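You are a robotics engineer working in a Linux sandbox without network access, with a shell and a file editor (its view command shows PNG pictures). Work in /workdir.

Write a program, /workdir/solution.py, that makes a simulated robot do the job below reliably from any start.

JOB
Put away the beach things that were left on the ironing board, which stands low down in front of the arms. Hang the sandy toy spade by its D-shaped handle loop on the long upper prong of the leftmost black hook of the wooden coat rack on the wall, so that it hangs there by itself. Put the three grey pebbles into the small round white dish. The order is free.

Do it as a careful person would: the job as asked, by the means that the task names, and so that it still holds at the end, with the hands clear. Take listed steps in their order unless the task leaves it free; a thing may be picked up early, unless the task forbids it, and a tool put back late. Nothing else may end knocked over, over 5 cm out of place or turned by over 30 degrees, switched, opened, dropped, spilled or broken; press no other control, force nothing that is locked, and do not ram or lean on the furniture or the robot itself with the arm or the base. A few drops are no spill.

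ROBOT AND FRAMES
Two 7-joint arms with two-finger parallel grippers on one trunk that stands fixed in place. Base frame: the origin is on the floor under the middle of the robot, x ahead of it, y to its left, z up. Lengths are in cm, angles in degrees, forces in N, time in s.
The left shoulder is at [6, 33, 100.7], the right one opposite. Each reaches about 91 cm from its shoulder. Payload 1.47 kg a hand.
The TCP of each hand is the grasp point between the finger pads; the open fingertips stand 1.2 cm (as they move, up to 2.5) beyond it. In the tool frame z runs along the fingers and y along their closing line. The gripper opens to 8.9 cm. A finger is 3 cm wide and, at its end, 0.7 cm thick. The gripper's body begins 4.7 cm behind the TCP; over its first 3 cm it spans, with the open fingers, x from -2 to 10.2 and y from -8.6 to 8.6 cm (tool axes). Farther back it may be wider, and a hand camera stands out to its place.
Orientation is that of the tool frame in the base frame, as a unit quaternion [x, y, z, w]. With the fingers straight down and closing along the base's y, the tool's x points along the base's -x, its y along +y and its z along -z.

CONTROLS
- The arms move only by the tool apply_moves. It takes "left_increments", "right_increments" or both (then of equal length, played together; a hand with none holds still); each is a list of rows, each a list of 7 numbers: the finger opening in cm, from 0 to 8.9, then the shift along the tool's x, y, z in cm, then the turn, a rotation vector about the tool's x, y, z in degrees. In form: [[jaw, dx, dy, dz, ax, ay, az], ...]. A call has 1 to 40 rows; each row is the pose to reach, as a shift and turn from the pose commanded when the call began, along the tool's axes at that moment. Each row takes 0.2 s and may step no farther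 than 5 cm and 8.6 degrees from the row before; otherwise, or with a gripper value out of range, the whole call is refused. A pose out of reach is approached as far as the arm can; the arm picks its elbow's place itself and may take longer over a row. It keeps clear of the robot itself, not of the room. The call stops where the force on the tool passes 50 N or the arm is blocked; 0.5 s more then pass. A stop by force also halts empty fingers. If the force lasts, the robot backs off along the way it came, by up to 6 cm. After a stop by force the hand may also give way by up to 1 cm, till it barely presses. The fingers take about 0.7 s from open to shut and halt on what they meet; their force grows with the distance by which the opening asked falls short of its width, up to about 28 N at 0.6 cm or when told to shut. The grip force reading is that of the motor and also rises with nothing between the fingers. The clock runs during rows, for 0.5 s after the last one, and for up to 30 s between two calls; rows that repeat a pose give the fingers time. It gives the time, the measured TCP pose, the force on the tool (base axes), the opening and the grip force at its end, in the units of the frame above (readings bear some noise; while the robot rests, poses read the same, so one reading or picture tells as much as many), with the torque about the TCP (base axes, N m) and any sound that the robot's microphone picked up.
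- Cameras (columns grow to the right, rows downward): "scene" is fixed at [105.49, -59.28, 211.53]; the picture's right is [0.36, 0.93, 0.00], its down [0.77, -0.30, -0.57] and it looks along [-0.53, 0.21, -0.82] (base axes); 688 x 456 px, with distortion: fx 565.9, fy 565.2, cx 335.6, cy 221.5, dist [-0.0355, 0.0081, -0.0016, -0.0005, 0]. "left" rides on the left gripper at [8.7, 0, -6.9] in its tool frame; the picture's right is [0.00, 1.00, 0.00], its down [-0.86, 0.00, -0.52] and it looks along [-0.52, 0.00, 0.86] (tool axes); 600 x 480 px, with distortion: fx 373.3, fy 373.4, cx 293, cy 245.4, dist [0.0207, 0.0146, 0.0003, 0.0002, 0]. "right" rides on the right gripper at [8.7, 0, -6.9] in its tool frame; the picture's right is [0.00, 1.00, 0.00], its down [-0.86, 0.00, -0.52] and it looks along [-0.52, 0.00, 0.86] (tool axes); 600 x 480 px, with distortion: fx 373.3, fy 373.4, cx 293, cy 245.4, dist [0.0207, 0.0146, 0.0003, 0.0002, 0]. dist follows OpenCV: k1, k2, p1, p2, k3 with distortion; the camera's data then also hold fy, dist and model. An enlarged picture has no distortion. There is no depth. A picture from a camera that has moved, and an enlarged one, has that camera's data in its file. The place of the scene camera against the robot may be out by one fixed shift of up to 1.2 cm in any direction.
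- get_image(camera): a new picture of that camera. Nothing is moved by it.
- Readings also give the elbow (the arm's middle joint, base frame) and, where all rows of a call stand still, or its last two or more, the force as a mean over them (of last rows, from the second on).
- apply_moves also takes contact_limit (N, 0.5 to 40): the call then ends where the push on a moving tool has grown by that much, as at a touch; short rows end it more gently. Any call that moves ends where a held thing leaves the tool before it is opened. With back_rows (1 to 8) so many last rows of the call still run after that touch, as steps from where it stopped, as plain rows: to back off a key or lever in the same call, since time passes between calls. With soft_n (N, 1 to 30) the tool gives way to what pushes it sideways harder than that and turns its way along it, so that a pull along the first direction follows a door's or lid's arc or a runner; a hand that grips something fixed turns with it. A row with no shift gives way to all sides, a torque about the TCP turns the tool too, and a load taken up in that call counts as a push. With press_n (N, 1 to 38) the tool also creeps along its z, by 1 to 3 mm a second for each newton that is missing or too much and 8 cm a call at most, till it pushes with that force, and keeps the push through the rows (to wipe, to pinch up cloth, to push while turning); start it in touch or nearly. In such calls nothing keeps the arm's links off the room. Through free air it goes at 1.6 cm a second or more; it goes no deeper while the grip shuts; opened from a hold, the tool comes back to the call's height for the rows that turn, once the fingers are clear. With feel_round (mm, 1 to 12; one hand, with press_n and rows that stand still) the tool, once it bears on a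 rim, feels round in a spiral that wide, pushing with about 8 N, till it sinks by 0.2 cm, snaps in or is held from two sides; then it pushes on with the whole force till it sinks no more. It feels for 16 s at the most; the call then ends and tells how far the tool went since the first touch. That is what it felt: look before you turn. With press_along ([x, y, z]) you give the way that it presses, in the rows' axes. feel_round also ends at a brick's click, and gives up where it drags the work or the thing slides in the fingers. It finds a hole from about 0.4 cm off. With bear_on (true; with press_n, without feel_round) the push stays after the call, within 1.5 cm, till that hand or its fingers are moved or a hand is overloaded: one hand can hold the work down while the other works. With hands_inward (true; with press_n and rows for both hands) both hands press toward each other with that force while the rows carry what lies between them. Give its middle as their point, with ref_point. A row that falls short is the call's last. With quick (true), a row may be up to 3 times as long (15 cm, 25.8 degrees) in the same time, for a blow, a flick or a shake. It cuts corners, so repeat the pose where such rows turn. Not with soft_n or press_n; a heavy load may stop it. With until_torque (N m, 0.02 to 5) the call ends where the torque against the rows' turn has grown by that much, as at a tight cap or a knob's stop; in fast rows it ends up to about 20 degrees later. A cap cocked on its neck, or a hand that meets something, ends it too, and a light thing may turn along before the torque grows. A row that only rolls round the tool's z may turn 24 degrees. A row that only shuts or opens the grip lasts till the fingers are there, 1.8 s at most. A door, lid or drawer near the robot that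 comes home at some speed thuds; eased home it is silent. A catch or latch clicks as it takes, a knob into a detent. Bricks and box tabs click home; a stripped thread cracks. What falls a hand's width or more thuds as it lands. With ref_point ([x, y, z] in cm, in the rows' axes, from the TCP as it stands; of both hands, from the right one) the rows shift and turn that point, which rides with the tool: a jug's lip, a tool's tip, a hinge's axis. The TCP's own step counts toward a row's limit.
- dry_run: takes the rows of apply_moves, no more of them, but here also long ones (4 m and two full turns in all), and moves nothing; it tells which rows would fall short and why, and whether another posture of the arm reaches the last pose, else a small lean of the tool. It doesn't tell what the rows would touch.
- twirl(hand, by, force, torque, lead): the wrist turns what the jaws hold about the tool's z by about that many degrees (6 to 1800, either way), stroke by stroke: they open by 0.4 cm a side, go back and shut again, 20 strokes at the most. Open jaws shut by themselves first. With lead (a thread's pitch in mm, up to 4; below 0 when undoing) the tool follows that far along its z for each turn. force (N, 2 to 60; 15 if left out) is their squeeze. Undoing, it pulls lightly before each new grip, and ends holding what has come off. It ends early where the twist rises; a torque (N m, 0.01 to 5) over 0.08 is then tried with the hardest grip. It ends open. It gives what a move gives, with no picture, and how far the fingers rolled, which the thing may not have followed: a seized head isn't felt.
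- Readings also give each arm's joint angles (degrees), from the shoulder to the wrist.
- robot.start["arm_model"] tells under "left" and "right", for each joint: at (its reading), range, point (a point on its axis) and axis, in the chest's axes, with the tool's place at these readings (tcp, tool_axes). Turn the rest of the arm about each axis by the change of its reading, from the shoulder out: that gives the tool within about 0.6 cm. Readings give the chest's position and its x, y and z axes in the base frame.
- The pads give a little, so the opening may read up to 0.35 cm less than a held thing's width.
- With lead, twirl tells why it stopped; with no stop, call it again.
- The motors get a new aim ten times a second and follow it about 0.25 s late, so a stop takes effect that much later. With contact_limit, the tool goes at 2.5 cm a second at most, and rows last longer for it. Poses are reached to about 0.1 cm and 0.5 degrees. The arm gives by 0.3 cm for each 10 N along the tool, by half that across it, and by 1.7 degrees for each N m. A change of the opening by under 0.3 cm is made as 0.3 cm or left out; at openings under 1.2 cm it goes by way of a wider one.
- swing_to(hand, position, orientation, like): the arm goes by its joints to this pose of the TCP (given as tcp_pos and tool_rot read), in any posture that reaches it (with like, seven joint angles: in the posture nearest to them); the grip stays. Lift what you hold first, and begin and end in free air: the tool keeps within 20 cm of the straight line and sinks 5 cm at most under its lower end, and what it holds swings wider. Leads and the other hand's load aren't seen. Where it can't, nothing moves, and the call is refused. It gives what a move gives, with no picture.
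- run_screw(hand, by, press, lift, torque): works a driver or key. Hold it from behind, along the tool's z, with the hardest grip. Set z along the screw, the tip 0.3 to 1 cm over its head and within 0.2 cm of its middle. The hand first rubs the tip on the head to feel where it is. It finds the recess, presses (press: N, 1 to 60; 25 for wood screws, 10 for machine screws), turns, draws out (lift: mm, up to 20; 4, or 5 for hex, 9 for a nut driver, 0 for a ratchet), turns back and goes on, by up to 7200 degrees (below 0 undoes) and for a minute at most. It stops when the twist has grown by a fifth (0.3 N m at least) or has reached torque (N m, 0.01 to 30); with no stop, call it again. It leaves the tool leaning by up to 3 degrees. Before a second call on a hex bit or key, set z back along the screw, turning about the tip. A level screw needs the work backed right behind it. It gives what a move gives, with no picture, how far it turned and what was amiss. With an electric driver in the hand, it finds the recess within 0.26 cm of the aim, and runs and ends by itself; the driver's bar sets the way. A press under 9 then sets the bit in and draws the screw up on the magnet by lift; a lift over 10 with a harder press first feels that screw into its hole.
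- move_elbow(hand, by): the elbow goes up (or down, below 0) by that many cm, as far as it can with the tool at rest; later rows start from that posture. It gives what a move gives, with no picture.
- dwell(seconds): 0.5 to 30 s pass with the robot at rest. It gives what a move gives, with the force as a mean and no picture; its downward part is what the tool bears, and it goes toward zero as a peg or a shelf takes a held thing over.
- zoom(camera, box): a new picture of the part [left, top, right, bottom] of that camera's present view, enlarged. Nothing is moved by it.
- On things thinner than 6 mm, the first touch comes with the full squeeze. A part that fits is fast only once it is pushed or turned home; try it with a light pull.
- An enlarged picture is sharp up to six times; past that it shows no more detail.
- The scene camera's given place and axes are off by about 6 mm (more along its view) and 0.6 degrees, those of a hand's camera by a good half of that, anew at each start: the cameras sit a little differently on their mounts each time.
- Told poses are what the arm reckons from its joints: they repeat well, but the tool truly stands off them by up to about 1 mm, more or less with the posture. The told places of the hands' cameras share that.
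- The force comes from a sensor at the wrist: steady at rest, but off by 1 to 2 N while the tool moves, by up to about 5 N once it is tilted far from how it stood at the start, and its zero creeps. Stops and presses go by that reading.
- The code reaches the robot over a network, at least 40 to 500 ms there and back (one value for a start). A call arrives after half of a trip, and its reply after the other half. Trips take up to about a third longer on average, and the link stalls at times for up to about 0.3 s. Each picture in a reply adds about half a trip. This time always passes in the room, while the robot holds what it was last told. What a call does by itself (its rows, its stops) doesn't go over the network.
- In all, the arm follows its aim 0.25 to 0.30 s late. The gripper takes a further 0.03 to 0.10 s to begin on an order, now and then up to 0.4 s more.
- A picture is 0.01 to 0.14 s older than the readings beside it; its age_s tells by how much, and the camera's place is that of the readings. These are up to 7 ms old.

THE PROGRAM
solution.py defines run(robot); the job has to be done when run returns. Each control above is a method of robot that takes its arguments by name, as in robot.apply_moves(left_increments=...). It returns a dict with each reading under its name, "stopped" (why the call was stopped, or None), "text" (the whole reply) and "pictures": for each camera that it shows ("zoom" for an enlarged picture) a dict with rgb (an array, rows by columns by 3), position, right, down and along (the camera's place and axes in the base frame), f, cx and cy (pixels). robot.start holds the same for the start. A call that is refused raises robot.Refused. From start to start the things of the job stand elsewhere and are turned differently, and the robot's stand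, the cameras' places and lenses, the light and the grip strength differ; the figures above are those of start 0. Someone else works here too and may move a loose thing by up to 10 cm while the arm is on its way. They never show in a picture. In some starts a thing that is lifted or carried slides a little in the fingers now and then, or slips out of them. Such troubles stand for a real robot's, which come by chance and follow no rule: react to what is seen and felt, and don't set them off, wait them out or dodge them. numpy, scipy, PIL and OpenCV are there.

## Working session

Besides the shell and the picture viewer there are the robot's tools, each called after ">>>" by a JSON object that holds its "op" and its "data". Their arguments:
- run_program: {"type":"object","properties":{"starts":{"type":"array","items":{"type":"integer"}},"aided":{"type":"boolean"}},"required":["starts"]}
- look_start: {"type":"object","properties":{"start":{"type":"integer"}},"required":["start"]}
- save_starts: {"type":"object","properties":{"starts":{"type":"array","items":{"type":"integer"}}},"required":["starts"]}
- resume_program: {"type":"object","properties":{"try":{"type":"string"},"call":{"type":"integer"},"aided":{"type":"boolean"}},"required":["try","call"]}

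Start 0 reads:
time_s: 0.0
left_tcp_pos: [32.69, 33.01, 122.97]
left_tool_rot: [0.0, 1.0, -0.001, 0.001]
left_force: [0.0, 0.0, 0.0]
left_moment: [0.0, 0.0, 0.0]
left_width: 8.88
left_grip_force: 0.1
left_joint angles: [87.1, -51.3, -32.6, 97.0, -31.0, 125.1, -133.8]
left_elbow: [7.81, 53.21, 122.49]
right_tcp_pos: [32.75, -33.04, 122.98]
right_tool_rot: [0.001, 1.0, -0.001, 0.001]
right_force: [0.0, 0.0, 0.0]
right_moment: [0.0, 0.0, 0.0]
right_width: 8.88
right_grip_force: 0.1
right_joint angles: [60.4, -40.1, -28.5, 99.0, -20.2, 116.0, -151.2]
right_elbow: [0.59, -47.61, 126.1]
chest position: [0.03, -0.01, 100.71]
chest axes: [[1.0, 0.0, 0.0], [0.0, 1.0, 0.0], [0.0, 0.0, 1.0]]
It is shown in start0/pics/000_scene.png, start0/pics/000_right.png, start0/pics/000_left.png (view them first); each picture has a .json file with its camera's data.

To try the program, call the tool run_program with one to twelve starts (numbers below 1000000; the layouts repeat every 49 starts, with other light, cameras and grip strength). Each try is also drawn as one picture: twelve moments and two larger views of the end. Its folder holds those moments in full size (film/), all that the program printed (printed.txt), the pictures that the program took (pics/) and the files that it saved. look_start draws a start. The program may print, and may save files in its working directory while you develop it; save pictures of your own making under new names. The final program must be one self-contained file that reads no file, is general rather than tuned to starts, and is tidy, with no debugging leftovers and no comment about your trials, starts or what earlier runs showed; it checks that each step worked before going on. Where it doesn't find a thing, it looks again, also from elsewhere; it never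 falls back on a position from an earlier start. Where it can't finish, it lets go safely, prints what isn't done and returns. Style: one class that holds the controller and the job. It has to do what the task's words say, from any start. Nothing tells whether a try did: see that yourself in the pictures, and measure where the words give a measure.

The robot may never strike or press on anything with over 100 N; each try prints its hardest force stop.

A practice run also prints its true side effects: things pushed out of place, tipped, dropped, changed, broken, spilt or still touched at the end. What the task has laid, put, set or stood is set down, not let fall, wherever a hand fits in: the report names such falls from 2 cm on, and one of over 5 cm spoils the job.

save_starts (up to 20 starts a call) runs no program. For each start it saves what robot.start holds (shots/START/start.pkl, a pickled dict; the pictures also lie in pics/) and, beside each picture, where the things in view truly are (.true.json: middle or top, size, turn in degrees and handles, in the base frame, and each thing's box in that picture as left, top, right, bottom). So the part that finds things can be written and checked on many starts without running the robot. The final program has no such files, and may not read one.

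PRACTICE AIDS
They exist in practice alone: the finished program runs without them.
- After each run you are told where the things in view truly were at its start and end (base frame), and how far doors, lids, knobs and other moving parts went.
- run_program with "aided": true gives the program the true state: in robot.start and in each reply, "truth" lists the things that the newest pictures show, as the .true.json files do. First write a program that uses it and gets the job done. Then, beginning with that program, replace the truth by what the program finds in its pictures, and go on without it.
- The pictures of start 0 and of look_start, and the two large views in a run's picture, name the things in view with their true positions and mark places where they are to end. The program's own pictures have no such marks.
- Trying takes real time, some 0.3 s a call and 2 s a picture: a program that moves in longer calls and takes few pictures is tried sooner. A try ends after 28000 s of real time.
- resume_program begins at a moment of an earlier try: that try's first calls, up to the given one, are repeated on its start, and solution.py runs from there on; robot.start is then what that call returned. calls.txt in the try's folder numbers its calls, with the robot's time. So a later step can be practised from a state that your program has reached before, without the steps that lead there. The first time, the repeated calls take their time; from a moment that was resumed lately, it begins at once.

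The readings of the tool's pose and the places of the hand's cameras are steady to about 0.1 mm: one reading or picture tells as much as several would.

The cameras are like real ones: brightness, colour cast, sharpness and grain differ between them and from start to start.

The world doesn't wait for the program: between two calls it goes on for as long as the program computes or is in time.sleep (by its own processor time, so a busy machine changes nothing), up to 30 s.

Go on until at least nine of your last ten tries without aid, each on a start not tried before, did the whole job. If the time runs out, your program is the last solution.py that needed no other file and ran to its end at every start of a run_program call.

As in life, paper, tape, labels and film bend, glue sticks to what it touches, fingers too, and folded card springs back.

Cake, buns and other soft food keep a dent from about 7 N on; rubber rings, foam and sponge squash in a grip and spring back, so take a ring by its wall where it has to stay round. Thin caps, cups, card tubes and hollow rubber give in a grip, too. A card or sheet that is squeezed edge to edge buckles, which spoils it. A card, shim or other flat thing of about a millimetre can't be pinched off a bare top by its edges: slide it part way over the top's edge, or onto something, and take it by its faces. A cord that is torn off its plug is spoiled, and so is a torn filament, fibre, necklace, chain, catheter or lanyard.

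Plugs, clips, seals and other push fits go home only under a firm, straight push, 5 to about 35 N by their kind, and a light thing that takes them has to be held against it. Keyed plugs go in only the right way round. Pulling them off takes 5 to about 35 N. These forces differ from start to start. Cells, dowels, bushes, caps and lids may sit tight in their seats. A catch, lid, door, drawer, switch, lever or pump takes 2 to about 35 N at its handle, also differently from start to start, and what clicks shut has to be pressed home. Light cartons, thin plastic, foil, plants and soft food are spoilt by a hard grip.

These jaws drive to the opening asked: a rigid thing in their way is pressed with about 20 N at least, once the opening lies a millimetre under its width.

```bash
cd /workdir; ls -laR . | head -50; cat start0/pics/*.json; nproc; free -g; python3 -c "import cv2, scipy, numpy; print(cv2.__version__, scipy.__version__, numpy.__version__)"
```

```text
.:
total 16
drwxr-xr-x  4 agent agent 4096 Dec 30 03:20 .
drwxr-xr-x 22 root  root  4096 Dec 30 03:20 ..
drwxr-xr-x  2 agent agent 4096 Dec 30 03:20 pics
drwxr-xr-x  3 agent agent 4096 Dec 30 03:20 start0

./pics:
total 8
drwxr-xr-x 2 agent agent 4096 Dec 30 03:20 .
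drwxr-xr-x 4 agent agent 4096 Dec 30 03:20 ..

./start0:
total 12
drwxr-xr-x 3 agent agent 4096 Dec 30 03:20 .
drwxr-xr-x 4 agent agent 4096 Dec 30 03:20 ..
drwxr-xr-x 2 agent agent 4096 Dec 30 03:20 pics

./start0/pics:
total 1144
drwxr-xr-x 2 agent agent   4096 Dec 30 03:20 .
drwxr-xr-x 3 agent agent   4096 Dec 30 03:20 ..
-rw-r--r-- 1 agent agent    270 Jan  1  1970 000_left.json
-rw-r--r-- 1 agent agent 314345 Jan  1  1970 000_left.png
-rw-r--r-- 1 agent agent    272 Jan  1  1970 000_right.json
-rw-r--r-- 1 agent agent 397406 Jan  1  1970 000_right.png
-rw-r--r-- 1 agent agent    276 Jan  1  1970 000_scene.json
-rw-r--r-- 1 agent agent 433195 Jan  1  1970 000_scene.png
{"position": [24.06, 32.99, 129.98], "right": [-0.0004, 1.0, -0.0014], "down": [0.8549, 0.001, 0.5188], "along": [0.5188, -0.001, -0.8549], "f": 373.3, "cx": 293.0, "cy": 245.4, "fy": 373.4, "dist": [0.0207, 0.0146, 0.0003, 0.0002, 0], "model": "radial", "age_s": 0.035}{"position": [24.17, -32.97, 129.9], "right": [0.0019, 1.0, -0.0023], "down": [0.8546, -0.0004, 0.5194], "along": [0.5194, -0.0029, -0.8546], "f": 373.3, "cx": 293.0, "cy": 245.4, "fy": 373.4, "dist": [0.0207, 0.0146, 0.0003, 0.0002, 0], "model": "radial", "age_s": 0.039}{"position": [105.49, -59.28, 211.53], "right": [0.3599, 0.933, 0.0], "down": [0.7657, -0.2953, -0.5714], "along": [-0.5331, 0.2056, -0.8207], "f": 565.9, "cx": 335.6, "cy": 221.5, "fy": 565.2, "dist": [-0.0355, 0.0081, -0.0016, -0.0005, 0], "model": "radial", "age_s": 0.054}2
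               total        used        free      shared  buff/cache   available
Mem:               3           0           3           0           0           3
Swap:              0           0           0
4.12.0 1.16.1 2.3.5
```

View /workdir/start0/pics/000_scene.png

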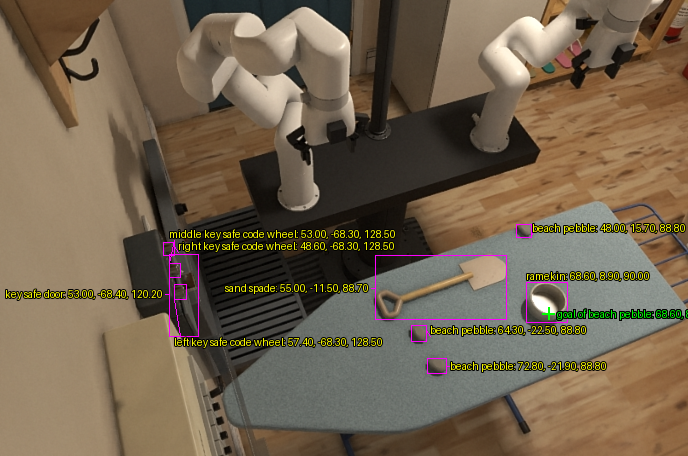

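View /workdir/start0/pics/000_left.png

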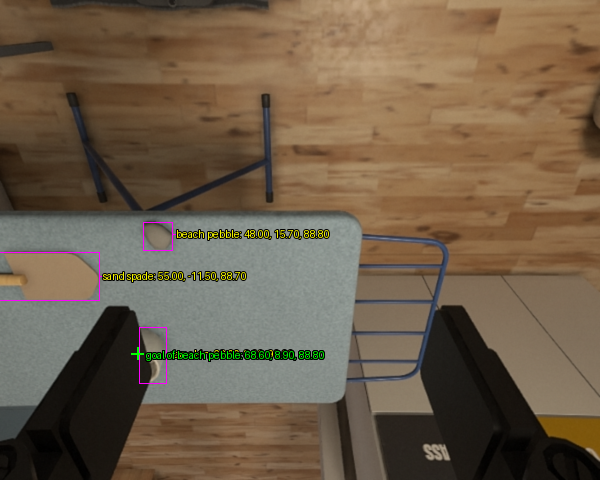

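View /workdir/start0/pics/000_right.png

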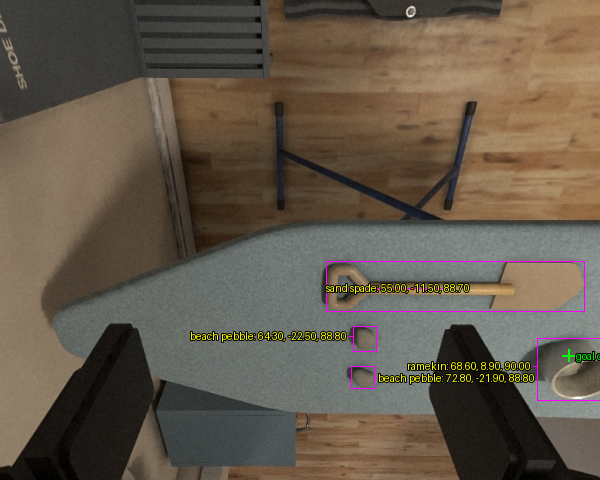

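>>> {"op": "save_starts", "data": {"starts": [0,1,2,3,4,5,6,7,8,9,10,11,12,13,14,15,16,17,18,19]}}

```text
shots/0: start.pkl, pics/000_scene.true.json, pics/000_right.true.json, pics/000_left.true.json
shots/1: start.pkl, pics/000_scene.true.json, pics/000_right.true.json, pics/000_left.true.json
shots/2: start.pkl, pics/000_scene.true.json, pics/000_right.true.json, pics/000_left.true.json
shots/3: start.pkl, pics/000_scene.true.json, pics/000_right.true.json, pics/000_left.true.json
shots/4: start.pkl, pics/000_scene.true.json, pics/000_right.true.json, pics/000_left.true.json
shots/5: start.pkl, pics/000_scene.true.json, pics/000_right.true.json, pics/000_left.true.json
shots/6: start.pkl, pics/000_scene.true.json, pics/000_right.true.json, pics/000_left.true.json
shots/7: start.pkl, pics/000_scene.true.json, pics/000_right.true.json, pics/000_left.true.json
shots/8: start.pkl, pics/000_scene.true.json, pics/000_right.true.json, pics/000_left.true.json
shots/9: start.pkl, pics/000_scene.true.json, pics/000_right.true.json, pics/000_left.true.json
shots/10: start.pkl, pics/000_scene.true.json, pics/000_right.true.json, pics/000_left.true.json
shots/11: start.pkl, pics/000_scene.true.json, pics/000_right.true.json, pics/000_left.true.json
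shots/12: start.pkl, pics/000_scene.true.json, pics/000_right.true.json, pics/000_left.true.json
shots/13: start.pkl, pics/000_scene.true.json, pics/000_right.true.json, pics/000_left.true.json
shots/14: start.pkl, pics/000_scene.true.json, pics/000_right.true.json, pics/000_left.true.json
shots/15: start.pkl, pics/000_scene.true.json, pics/000_right.true.json, pics/000_left.true.json
shots/16: start.pkl, pics/000_scene.true.json, pics/000_right.true.json, pics/000_left.true.json
shots/17: start.pkl, pics/000_scene.true.json, pics/000_right.true.json, pics/000_left.true.json
shots/18: start.pkl, pics/000_scene.true.json, pics/000_right.true.json, pics/000_left.true.json
shots/19: start.pkl, pics/000_scene.true.json, pics/000_right.true.json, pics/000_left.true.json
```

>>> {"op": "look_start", "data": {"start": 1}}

```text
time_s: 0.0
left_tcp_pos: [32.7, 33.04, 122.97]
left_tool_rot: [0.0, 1.0, 0.0, 0.0]
left_force: [0.0, 0.0, 0.0]
left_moment: [0.0, 0.0, 0.0]
left_width: 8.89
left_grip_force: 0.0
left_joint angles: [87.1, -51.3, -32.6, 97.0, -31.0, 125.1, -133.8]
left_elbow: [7.79, 53.22, 122.49]
right_tcp_pos: [32.69, -33.02, 122.95]
right_tool_rot: [0.0, 1.0, 0.0, 0.0]
right_force: [0.0, 0.0, 0.0]
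right_moment: [0.0, 0.0, 0.0]
right_width: 8.89
right_grip_force: 0.1
right_joint angles: [60.4, -40.2, -28.5, 99.1, -20.0, 116.0, -151.2]
right_elbow: [0.61, -47.6, 126.09]
chest position: [-0.01, 0.01, 100.7]
chest axes: [[1.0, 0.0, 0.0], [0.0, 1.0, 0.0], [0.0, 0.0, 1.0]]
pictures: runs/002_start1/pics/000_scene.png, runs/002_start1/pics/000_right.png, runs/002_start1/pics/000_left.png
```

```bash
cd /workdir; ls shots/0 shots/0/pics; cat shots/0/pics/000_scene.true.json; echo; cat shots/1/pics/000_scene.true.json; echo; python3 -c "
import pickle
d=pickle.load(open('shots/0/start.pkl','rb'))
for k,v in d.items():
    if k=='pictures':
        for c,p in v.items(): print(c,{a:(b if a!='rgb' else b.shape) for a,b in p.items()})
    else: print(k,repr(v))
"
```

```text
shots/0:
pics
start.pkl

shots/0/pics:
000_left.json
000_left.png
000_left.true.json
000_right.json
000_right.png
000_right.true.json
000_scene.json
000_scene.png
000_scene.true.json
{"time_s": 0.0, "things": [{"name": "sand spade", "centre": [55.0, -11.5, 88.7], "size": [8.5, 35.2, 2.1], "yaw": 0.0, "tilt": 0, "foot_top_z": [87.6, 89.8], "box": [375, 255, 506, 319]}, {"name": "left coat rack hook", "top": [35.0, -69.5, 161.8], "size": [0.8, 1.5], "yaw": 180.0}, {"name": "beach pebble", "centre": [72.8, -21.9, 88.8], "size": [4.5, 3.4, 1.8], "yaw": 36.0, "tilt": 0, "foot_top_z": [87.9, 89.7], "box": [427, 358, 446, 373]}, {"name": "ramekin", "centre": [68.6, 8.9, 90.0], "size": [8.6, 8.2, 4.2], "yaw": 93.0, "tilt": 0, "foot_top_z": [87.9, 92.1], "box": [526, 282, 567, 322]}, {"name": "beach pebble", "centre": [48.0, 15.7, 88.8], "size": [4.2, 3.2, 1.8], "yaw": -141.0, "tilt": 0, "foot_top_z": [87.9, 89.7], "box": [516, 224, 531, 237]}, {"name": "beach pebble", "centre": [64.3, -22.5, 88.8], "size": [4.6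, 3.3, 1.8], "yaw": -152.0, "tilt": 0, "foot_top_z": [87.9, 89.7], "box": [411, 325, 426, 341]}, {"name": "right key safe code wheel", "centre": [48.6, -68.3, 128.5], "handles": [[48.6, -68.1, 128.5]], "moves": "turns", "axis": [0.0, -1.0, 0.0], "pivot": [48.6, -69.0, 128.5], "now": 0.0, "shut_open": [0.0, 324.0], "box": [163, 242, 174, 255]}, {"name": "key safe door", "centre": [53.0, -68.4, 120.2], "handles": [[53.0, -66.7, 123.2]], "moves": "turns", "axis": [-1.0, 0.0, 0.0], "pivot": [53.0, -68.4, 115.2], "now": -0.0, "shut_open": [0.0, 95.0], "box": [169, 254, 198, 336]}, {"name": "middle key safe code wheel", "centre": [53.0, -68.3, 128.5], "handles": [[53.0, -68.1, 128.5]], "moves": "turns", "axis": [0.0, -1.0, 0.0], "pivot": [53.0, -69.0, 128.5], "now": 0.0, "shut_open": [0.0, 324.0], "box": [169, 263, 180, 277]}, {"name": "left key safe code wheel", "centre": [57.4, -68.3, 128.5], "handles": [[57.4, -68.1, 128.5]], "moves": "turns", "axis": [0.0, -1.0, 0.0], "pivot": [57.4, -69.0, 128.5], "now": 0.0, "shut_open": [0.0, 324.0], "box": [174, 284, 186, 299]}]}
{"time_s": 0.0, "things": [{"name": "sand spade", "centre": [50.0, -1.5, 88.7], "size": [8.5, 35.2, 2.1], "yaw": 0.0, "tilt": 0, "foot_top_z": [87.6, 89.8], "box": [299, 290, 378, 342]}, {"name": "left coat rack hook", "top": [30.0, -59.5, 161.8], "size": [0.8, 1.5], "yaw": 180.0}, {"name": "beach pebble", "centre": [59.7, -4.7, 88.8], "size": [4.5, 3.4, 1.8], "yaw": -143.0, "tilt": 0, "foot_top_z": [87.9, 89.7], "box": [314, 325, 323, 336]}, {"name": "ramekin", "centre": [69.1, -2.1, 90.0], "size": [8.6, 8.2, 4.2], "yaw": 17.0, "tilt": 0, "foot_top_z": [87.9, 92.1], "box": [298, 340, 322, 367]}, {"name": "beach pebble", "centre": [75.9, 16.1, 88.8], "size": [4.2, 3.2, 1.8], "yaw": 179.0, "tilt": 0, "foot_top_z":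 [87.9, 89.7], "box": [338, 394, 349, 405]}, {"name": "beach pebble", "centre": [74.0, -18.1, 88.8], "size": [4.6, 3.3, 1.8], "yaw": -160.0, "tilt": 0, "foot_top_z": [87.9, 89.7], "box": [263, 339, 272, 350]}, {"name": "right key safe code wheel", "centre": [43.6, -58.3, 128.5], "handles": [[43.6, -58.1, 128.5]], "moves": "turns", "axis": [0.0, -1.0, 0.0], "pivot": [43.6, -59.0, 128.5], "now": 0.0, "shut_open": [0.0, 324.0], "box": [215, 182, 221, 188]}, {"name": "key safe door", "centre": [48.0, -58.4, 120.2], "handles": [[48.0, -56.7, 123.2]], "moves": "turns", "axis": [-1.0, 0.0, 0.0], "pivot": [48.0, -58.4, 115.2], "now": -0.0, "shut_open": [0.0, 95.0], "box": [199, 188, 230, 226]}, {"name": "middle key safe code wheel", "centre": [48.0, -58.3, 128.5], "handles": [[48.0, -58.1, 128.5]], "moves": "turns", "axis": [0.0, -1.0, 0.0], "pivot": [48.0, -59.0, 128.5], "now": 0.0, "shut_open": [0.0, 324.0], "box": [206, 188, 212, 195]}, {"name": "left key safe code wheel", "centre": [52.4, -58.3, 128.5], "handles": [[52.4, -58.1, 128.5]], "moves": "turns", "axis": [0.0, -1.0, 0.0], "pivot": [52.4, -59.0, 128.5], "now": 0.0, "shut_open": [0.0, 324.0], "box": [198, 195, 204, 201]}]}
stopped None
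text 'time_s: 0.0\nleft_tcp_pos: [32.69, 33.01, 122.97]\nleft_tool_rot: [0.0, 1.0, -0.001, 0.001]\nleft_force: [0.0, 0.0, 0.0]\nleft_moment: [0.0, 0.0, 0.0]\nleft_width: 8.88\nleft_grip_force: 0.1\nleft_joint angles: [87.1, -51.3, -32.6, 97.0, -31.0, 125.1, -133.8]\nleft_elbow: [7.81, 53.21, 122.49]\nright_tcp_pos: [32.75, -33.04, 122.98]\nright_tool_rot: [0.001, 1.0, -0.001, 0.001]\nright_force: [0.0, 0.0, 0.0]\nright_moment: [0.0, 0.0, 0.0]\nright_width: 8.88\nright_grip_force: 0.1\nright_joint angles: [60.4, -40.1, -28.5, 99.0, -20.2, 116.0, -151.2]\nright_elbow: [0.59, -47.61, 126.1]\nchest position: [0.03, -0.01, 100.71]\nchest axes: [[1.0, 0.0, 0.0], [0.0, 1.0, 0.0], [0.0, 0.0, 1.0]]'
time_s 0.0
left_tcp_pos [32.69, 33.01, 122.97]
left_tool_rot [0.0, 1.0, -0.001, 0.001]
left_force [0.0, 0.0, 0.0]
left_moment [0.0, 0.0, 0.0]
left_width 8.88
left_grip_force 0.1
left_joint angles [87.1, -51.3, -32.6, 97.0, -31.0, 125.1, -133.8]
left_elbow [7.81, 53.21, 122.49]
right_tcp_pos [32.75, -33.04, 122.98]
right_tool_rot [0.001, 1.0, -0.001, 0.001]
right_force [0.0, 0.0, 0.0]
right_moment [0.0, 0.0, 0.0]
right_width 8.88
right_grip_force 0.1
right_joint angles [60.4, -40.1, -28.5, 99.0, -20.2, 116.0, -151.2]
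right_elbow [0.59, -47.61, 126.1]
chest position [0.03, -0.01, 100.71]
chest axes [[1.0, 0.0, 0.0], [0.0, 1.0, 0.0], [0.0, 0.0, 1.0]]
scene {'position': array([105.49, -59.28, 211.53]), 'right': array([0.3599, 0.933 , 0.    ]), 'down': array([ 0.7657, -0.2953, -0.5714]), 'along': array([-0.5331,  0.2056, -0.8207]), 'f': 565.9, 'cx': 335.6, 'cy': 221.5, 'fy': 565.2, 'dist': array([-0.0355,  0.0081, -0.0016, -0.0005,  0.    ]), 'model': 'radial', 'age_s': 0.054, 'rgb': (456, 688, 3)}
right {'position': array([ 24.17, -32.97, 129.9 ]), 'right': array([ 0.0019,  1.    , -0.0023]), 'down': array([ 8.546e-01, -4.000e-04,  5.194e-01]), 'along': array([ 0.5194, -0.0029, -0.8546]), 'f': 373.3, 'cx': 293.0, 'cy': 245.4, 'fy': 373.4, 'dist': array([0.0207, 0.0146, 0.0003, 0.0002, 0.    ]), 'model': 'radial', 'age_s': 0.039, 'rgb': (480, 600, 3)}
left {'position': array([ 24.06,  32.99, 129.98]), 'right': array([-4.0e-04,  1.0e+00, -1.4e-03]), 'down': array([0.8549, 0.001 , 0.5188]), 'along': array([ 0.5188, -0.001 , -0.8549]), 'f': 373.3, 'cx': 293.0, 'cy': 245.4, 'fy': 373.4, 'dist': array([0.0207, 0.0146, 0.0003, 0.0002, 0.    ]), 'model': 'radial', 'age_s': 0.035, 'rgb': (480, 600, 3)}
arm_model {'left': {'at': [87.05, -51.29, -32.62, 97.01, -30.96, 125.07, -133.81], 'range': [[-175.0, 175.0], [-116.0, 118.0], [-175.0, 175.0], [-3.0, 181.0], [-175.0, 175.0], [-95.0, 178.0], [-175.0, 175.0]], 'point': [[6.0, 33.0, 0.0], [6.0, 33.0, 0.0], [4.82, 55.83, 18.33], [7.79, 53.22, 21.78], [27.41, 38.54, 46.93], [27.41, 38.54, 46.93], [32.68, 33.04, 37.24]], 'axis': [[0.0, 0.0, -1.0], [0.9987, 0.0514, 0.0], [0.0401, -0.7792, -0.6254], [0.8238, 0.38, -0.4207], [-0.5662, 0.5898, -0.5759], [0.7214, 0.6925, 0.0], [-0.001, 0.0011, 1.0]], 'slides': [False, False, False, False, False, False, False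], 'tcp': [32.7, 33.03, 22.26], 'tool_axes': [[-1.0, -0.0004, -0.001], [-0.0004, 1.0, -0.0011], [0.001, -0.0011, -1.0]]}, 'right': {'at': [60.38, -40.11, -28.5, 99.04, -20.16, 116.03, -151.21], 'range': [[-175.0, 175.0], [-116.0, 118.0], [-175.0, 175.0], [-3.0, 181.0], [-175.0, 175.0], [-95.0, 178.0], [-175.0, 175.0]], 'point': [[6.0, -33.0, 0.0], [6.0, -33.0, 0.0], [-3.33, -49.41, 22.41], [0.59, -47.58, 25.38], [26.05, -36.64, 46.96], [26.05, -36.64, 46.96], [32.72, -33.01, 37.26]], 'axis': [[0.0, 0.0, 1.0], [-0.8693, 0.4942, 0.0], [-0.3184, -0.56, 0.7649], [-0.5836, 0.7516, 0.3074], [0.7877, 0.4322, 0.4389], [-0.48, 0.8773, -0.0024], [0.0012, -0.0021, -1.0]], 'slides': [False, False, False, False, False, False, False], 'tcp': [32.74, -33.04, 22.28], 'tool_axes': [[-1.0, 0.0018, -0.0012], [0.0018, 1.0, -0.0021], [0.0012, -0.0021, -1.0]]}}
```

```bash
cd /workdir; mkdir -p tmp; cat > tmp/mont.py <<'E'
import pickle,sys,numpy as np,cv2
def mont(ims,cols):
    h=max(i.shape[0] for i in ims);w=max(i.shape[1] for i in ims)
    rows=(len(ims)+cols-1)//cols
    o=np.zeros((rows*h,cols*w,3),np.uint8)
    for k,i in enumerate(ims): o[k//cols*h:k//cols*h+i.shape[0],k%cols*w:k%cols*w+i.shape[1]]=i
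    return o
if __name__=='__main__':
    cam=sys.argv[1];out=sys.argv[2];ims=[]
    for s in sys.argv[3:]:
        d=pickle.load(open(f'shots/{s}/start.pkl','rb'))
        i=d['pictures'][cam]['rgb'][:,:,::-1].copy()
        cv2.putText(i,s,(5,25),0,0.9,(0,255,255),2);ims.append(i)
    cv2.imwrite(out,mont(ims,3))
E
python3 tmp/mont.py scene tmp/a.png 0 1 2 3 4 5 6 7 8; python3 tmp/mont.py scene tmp/b.png 9 10 11 12 13 14 15 16 17
```

```text
(no output)
```

View /workdir/tmp/a.png

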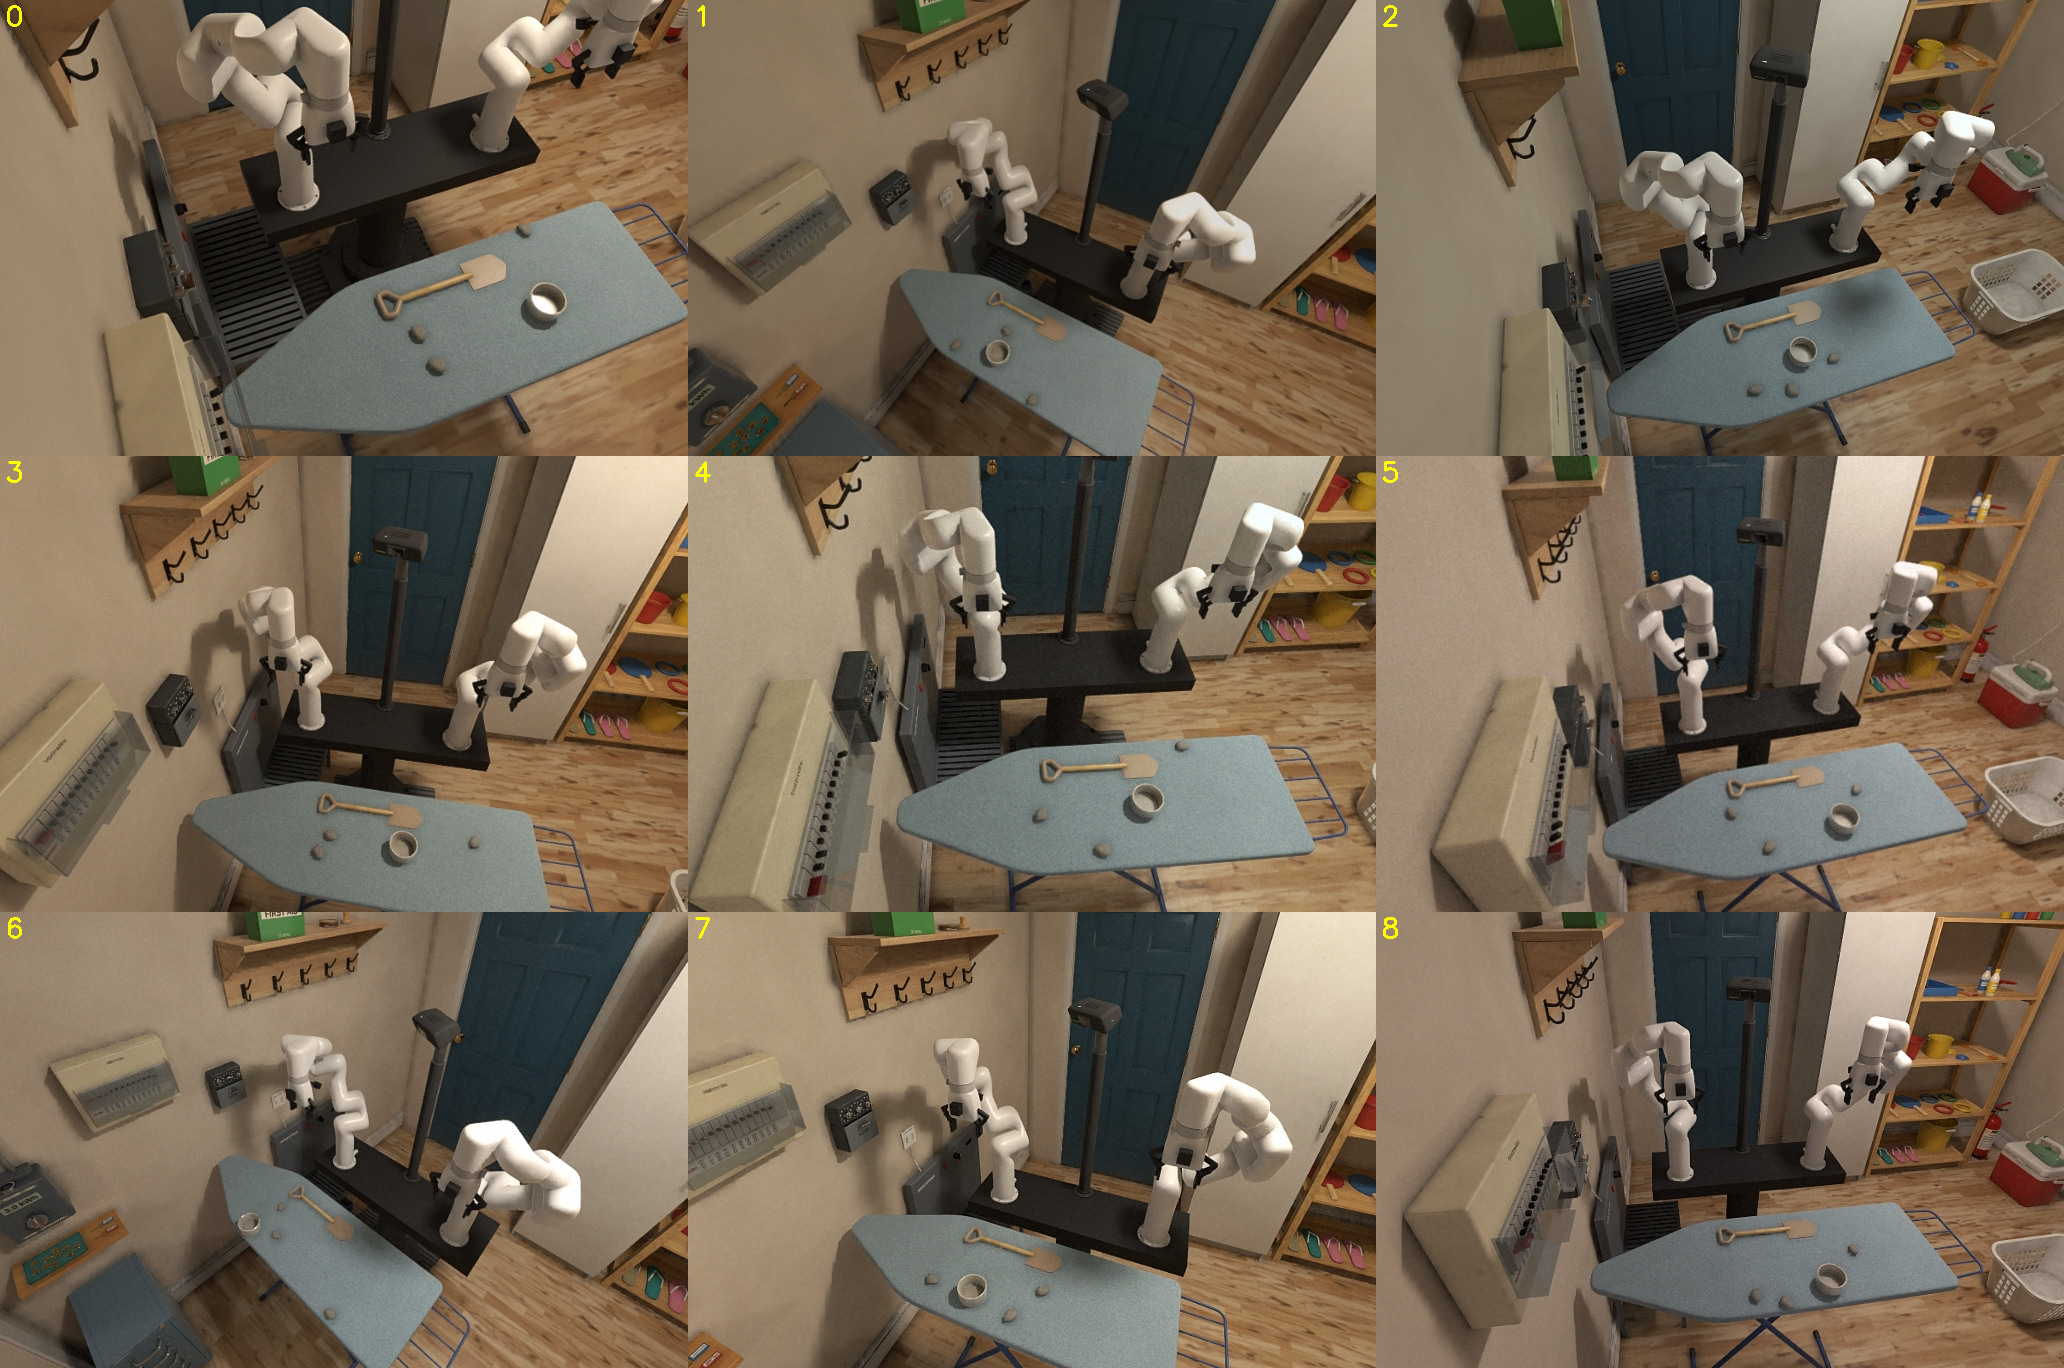

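View /workdir/tmp/b.png

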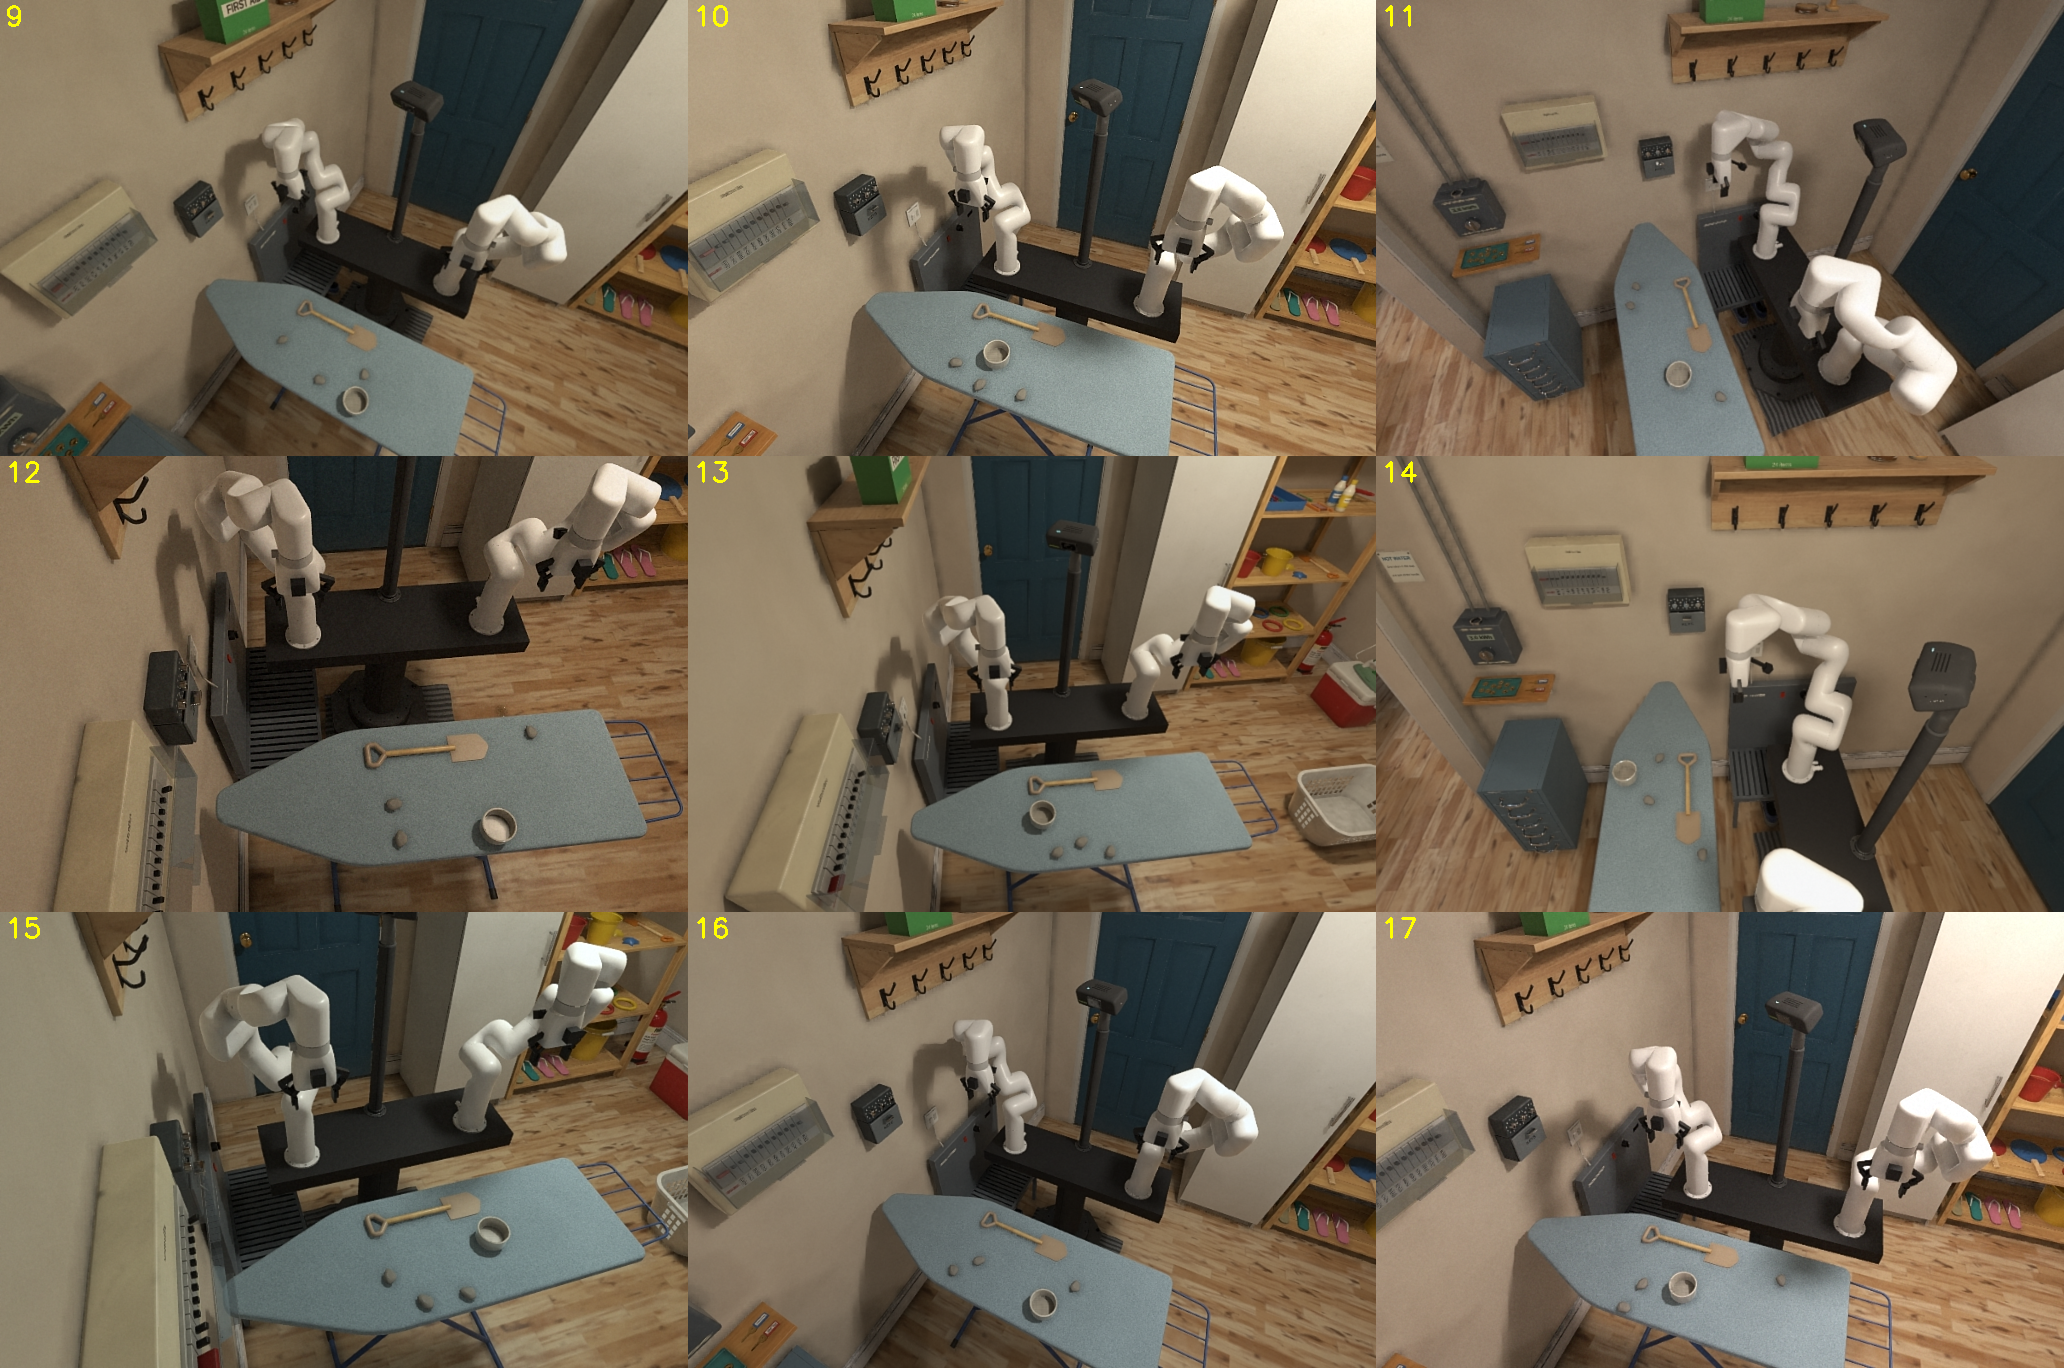

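>>> {"op": "save_starts", "data": {"starts": [20,21,22,23,24,25,26,27,28,29,30,31,32,33,34,35,36,37,38,39]}}

```text
shots/20: start.pkl, pics/000_scene.true.json, pics/000_right.true.json, pics/000_left.true.json
shots/21: start.pkl, pics/000_scene.true.json, pics/000_right.true.json, pics/000_left.true.json
shots/22: start.pkl, pics/000_scene.true.json, pics/000_right.true.json, pics/000_left.true.json
shots/23: start.pkl, pics/000_scene.true.json, pics/000_right.true.json, pics/000_left.true.json
shots/24: start.pkl, pics/000_scene.true.json, pics/000_right.true.json, pics/000_left.true.json
shots/25: start.pkl, pics/000_scene.true.json, pics/000_right.true.json, pics/000_left.true.json
shots/26: start.pkl, pics/000_scene.true.json, pics/000_right.true.json, pics/000_left.true.json
shots/27: start.pkl, pics/000_scene.true.json, pics/000_right.true.json, pics/000_left.true.json
shots/28: start.pkl, pics/000_scene.true.json, pics/000_right.true.json, pics/000_left.true.json
shots/29: start.pkl, pics/000_scene.true.json, pics/000_right.true.json, pics/000_left.true.json
shots/30: start.pkl, pics/000_scene.true.json, pics/000_right.true.json, pics/000_left.true.json
shots/31: start.pkl, pics/000_scene.true.json, pics/000_right.true.json, pics/000_left.true.json
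shots/32: start.pkl, pics/000_scene.true.json, pics/000_right.true.json, pics/000_left.true.json
shots/33: start.pkl, pics/000_scene.true.json, pics/000_right.true.json, pics/000_left.true.json
shots/34: start.pkl, pics/000_scene.true.json, pics/000_right.true.json, pics/000_left.true.json
shots/35: start.pkl, pics/000_scene.true.json, pics/000_right.true.json, pics/000_left.true.json
shots/36: start.pkl, pics/000_scene.true.json, pics/000_right.true.json, pics/000_left.true.json
shots/37: start.pkl, pics/000_scene.true.json, pics/000_right.true.json, pics/000_left.true.json
shots/38: start.pkl, pics/000_scene.true.json, pics/000_right.true.json, pics/000_left.true.json
shots/39: start.pkl, pics/000_scene.true.json, pics/000_right.true.json, pics/000_left.true.json
```

>>> {"op": "save_starts", "data": {"starts": [40,41,42,43,44,45,46,47,48,49,50,51,98,99,100,1000,1001,1002]}}

```text
shots/40: start.pkl, pics/000_scene.true.json, pics/000_right.true.json, pics/000_left.true.json
shots/41: start.pkl, pics/000_scene.true.json, pics/000_right.true.json, pics/000_left.true.json
shots/42: start.pkl, pics/000_scene.true.json, pics/000_right.true.json, pics/000_left.true.json
shots/43: start.pkl, pics/000_scene.true.json, pics/000_right.true.json, pics/000_left.true.json
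shots/44: start.pkl, pics/000_scene.true.json, pics/000_right.true.json, pics/000_left.true.json
shots/45: start.pkl, pics/000_scene.true.json, pics/000_right.true.json, pics/000_left.true.json
shots/46: start.pkl, pics/000_scene.true.json, pics/000_right.true.json, pics/000_left.true.json
shots/47: start.pkl, pics/000_scene.true.json, pics/000_right.true.json, pics/000_left.true.json
shots/48: start.pkl, pics/000_scene.true.json, pics/000_right.true.json, pics/000_left.true.json
shots/49: start.pkl, pics/000_scene.true.json, pics/000_right.true.json, pics/000_left.true.json
shots/50: start.pkl, pics/000_scene.true.json, pics/000_right.true.json, pics/000_left.true.json
shots/51: start.pkl, pics/000_scene.true.json, pics/000_right.true.json, pics/000_left.true.json
shots/98: start.pkl, pics/000_scene.true.json, pics/000_right.true.json, pics/000_left.true.json
shots/99: start.pkl, pics/000_scene.true.json, pics/000_right.true.json, pics/000_left.true.json
shots/100: start.pkl, pics/000_scene.true.json, pics/000_right.true.json, pics/000_left.true.json
shots/1000: start.pkl, pics/000_scene.true.json, pics/000_right.true.json, pics/000_left.true.json
shots/1001: start.pkl, pics/000_scene.true.json, pics/000_right.true.json, pics/000_left.true.json
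shots/1002: start.pkl, pics/000_scene.true.json, pics/000_right.true.json, pics/000_left.true.json
```

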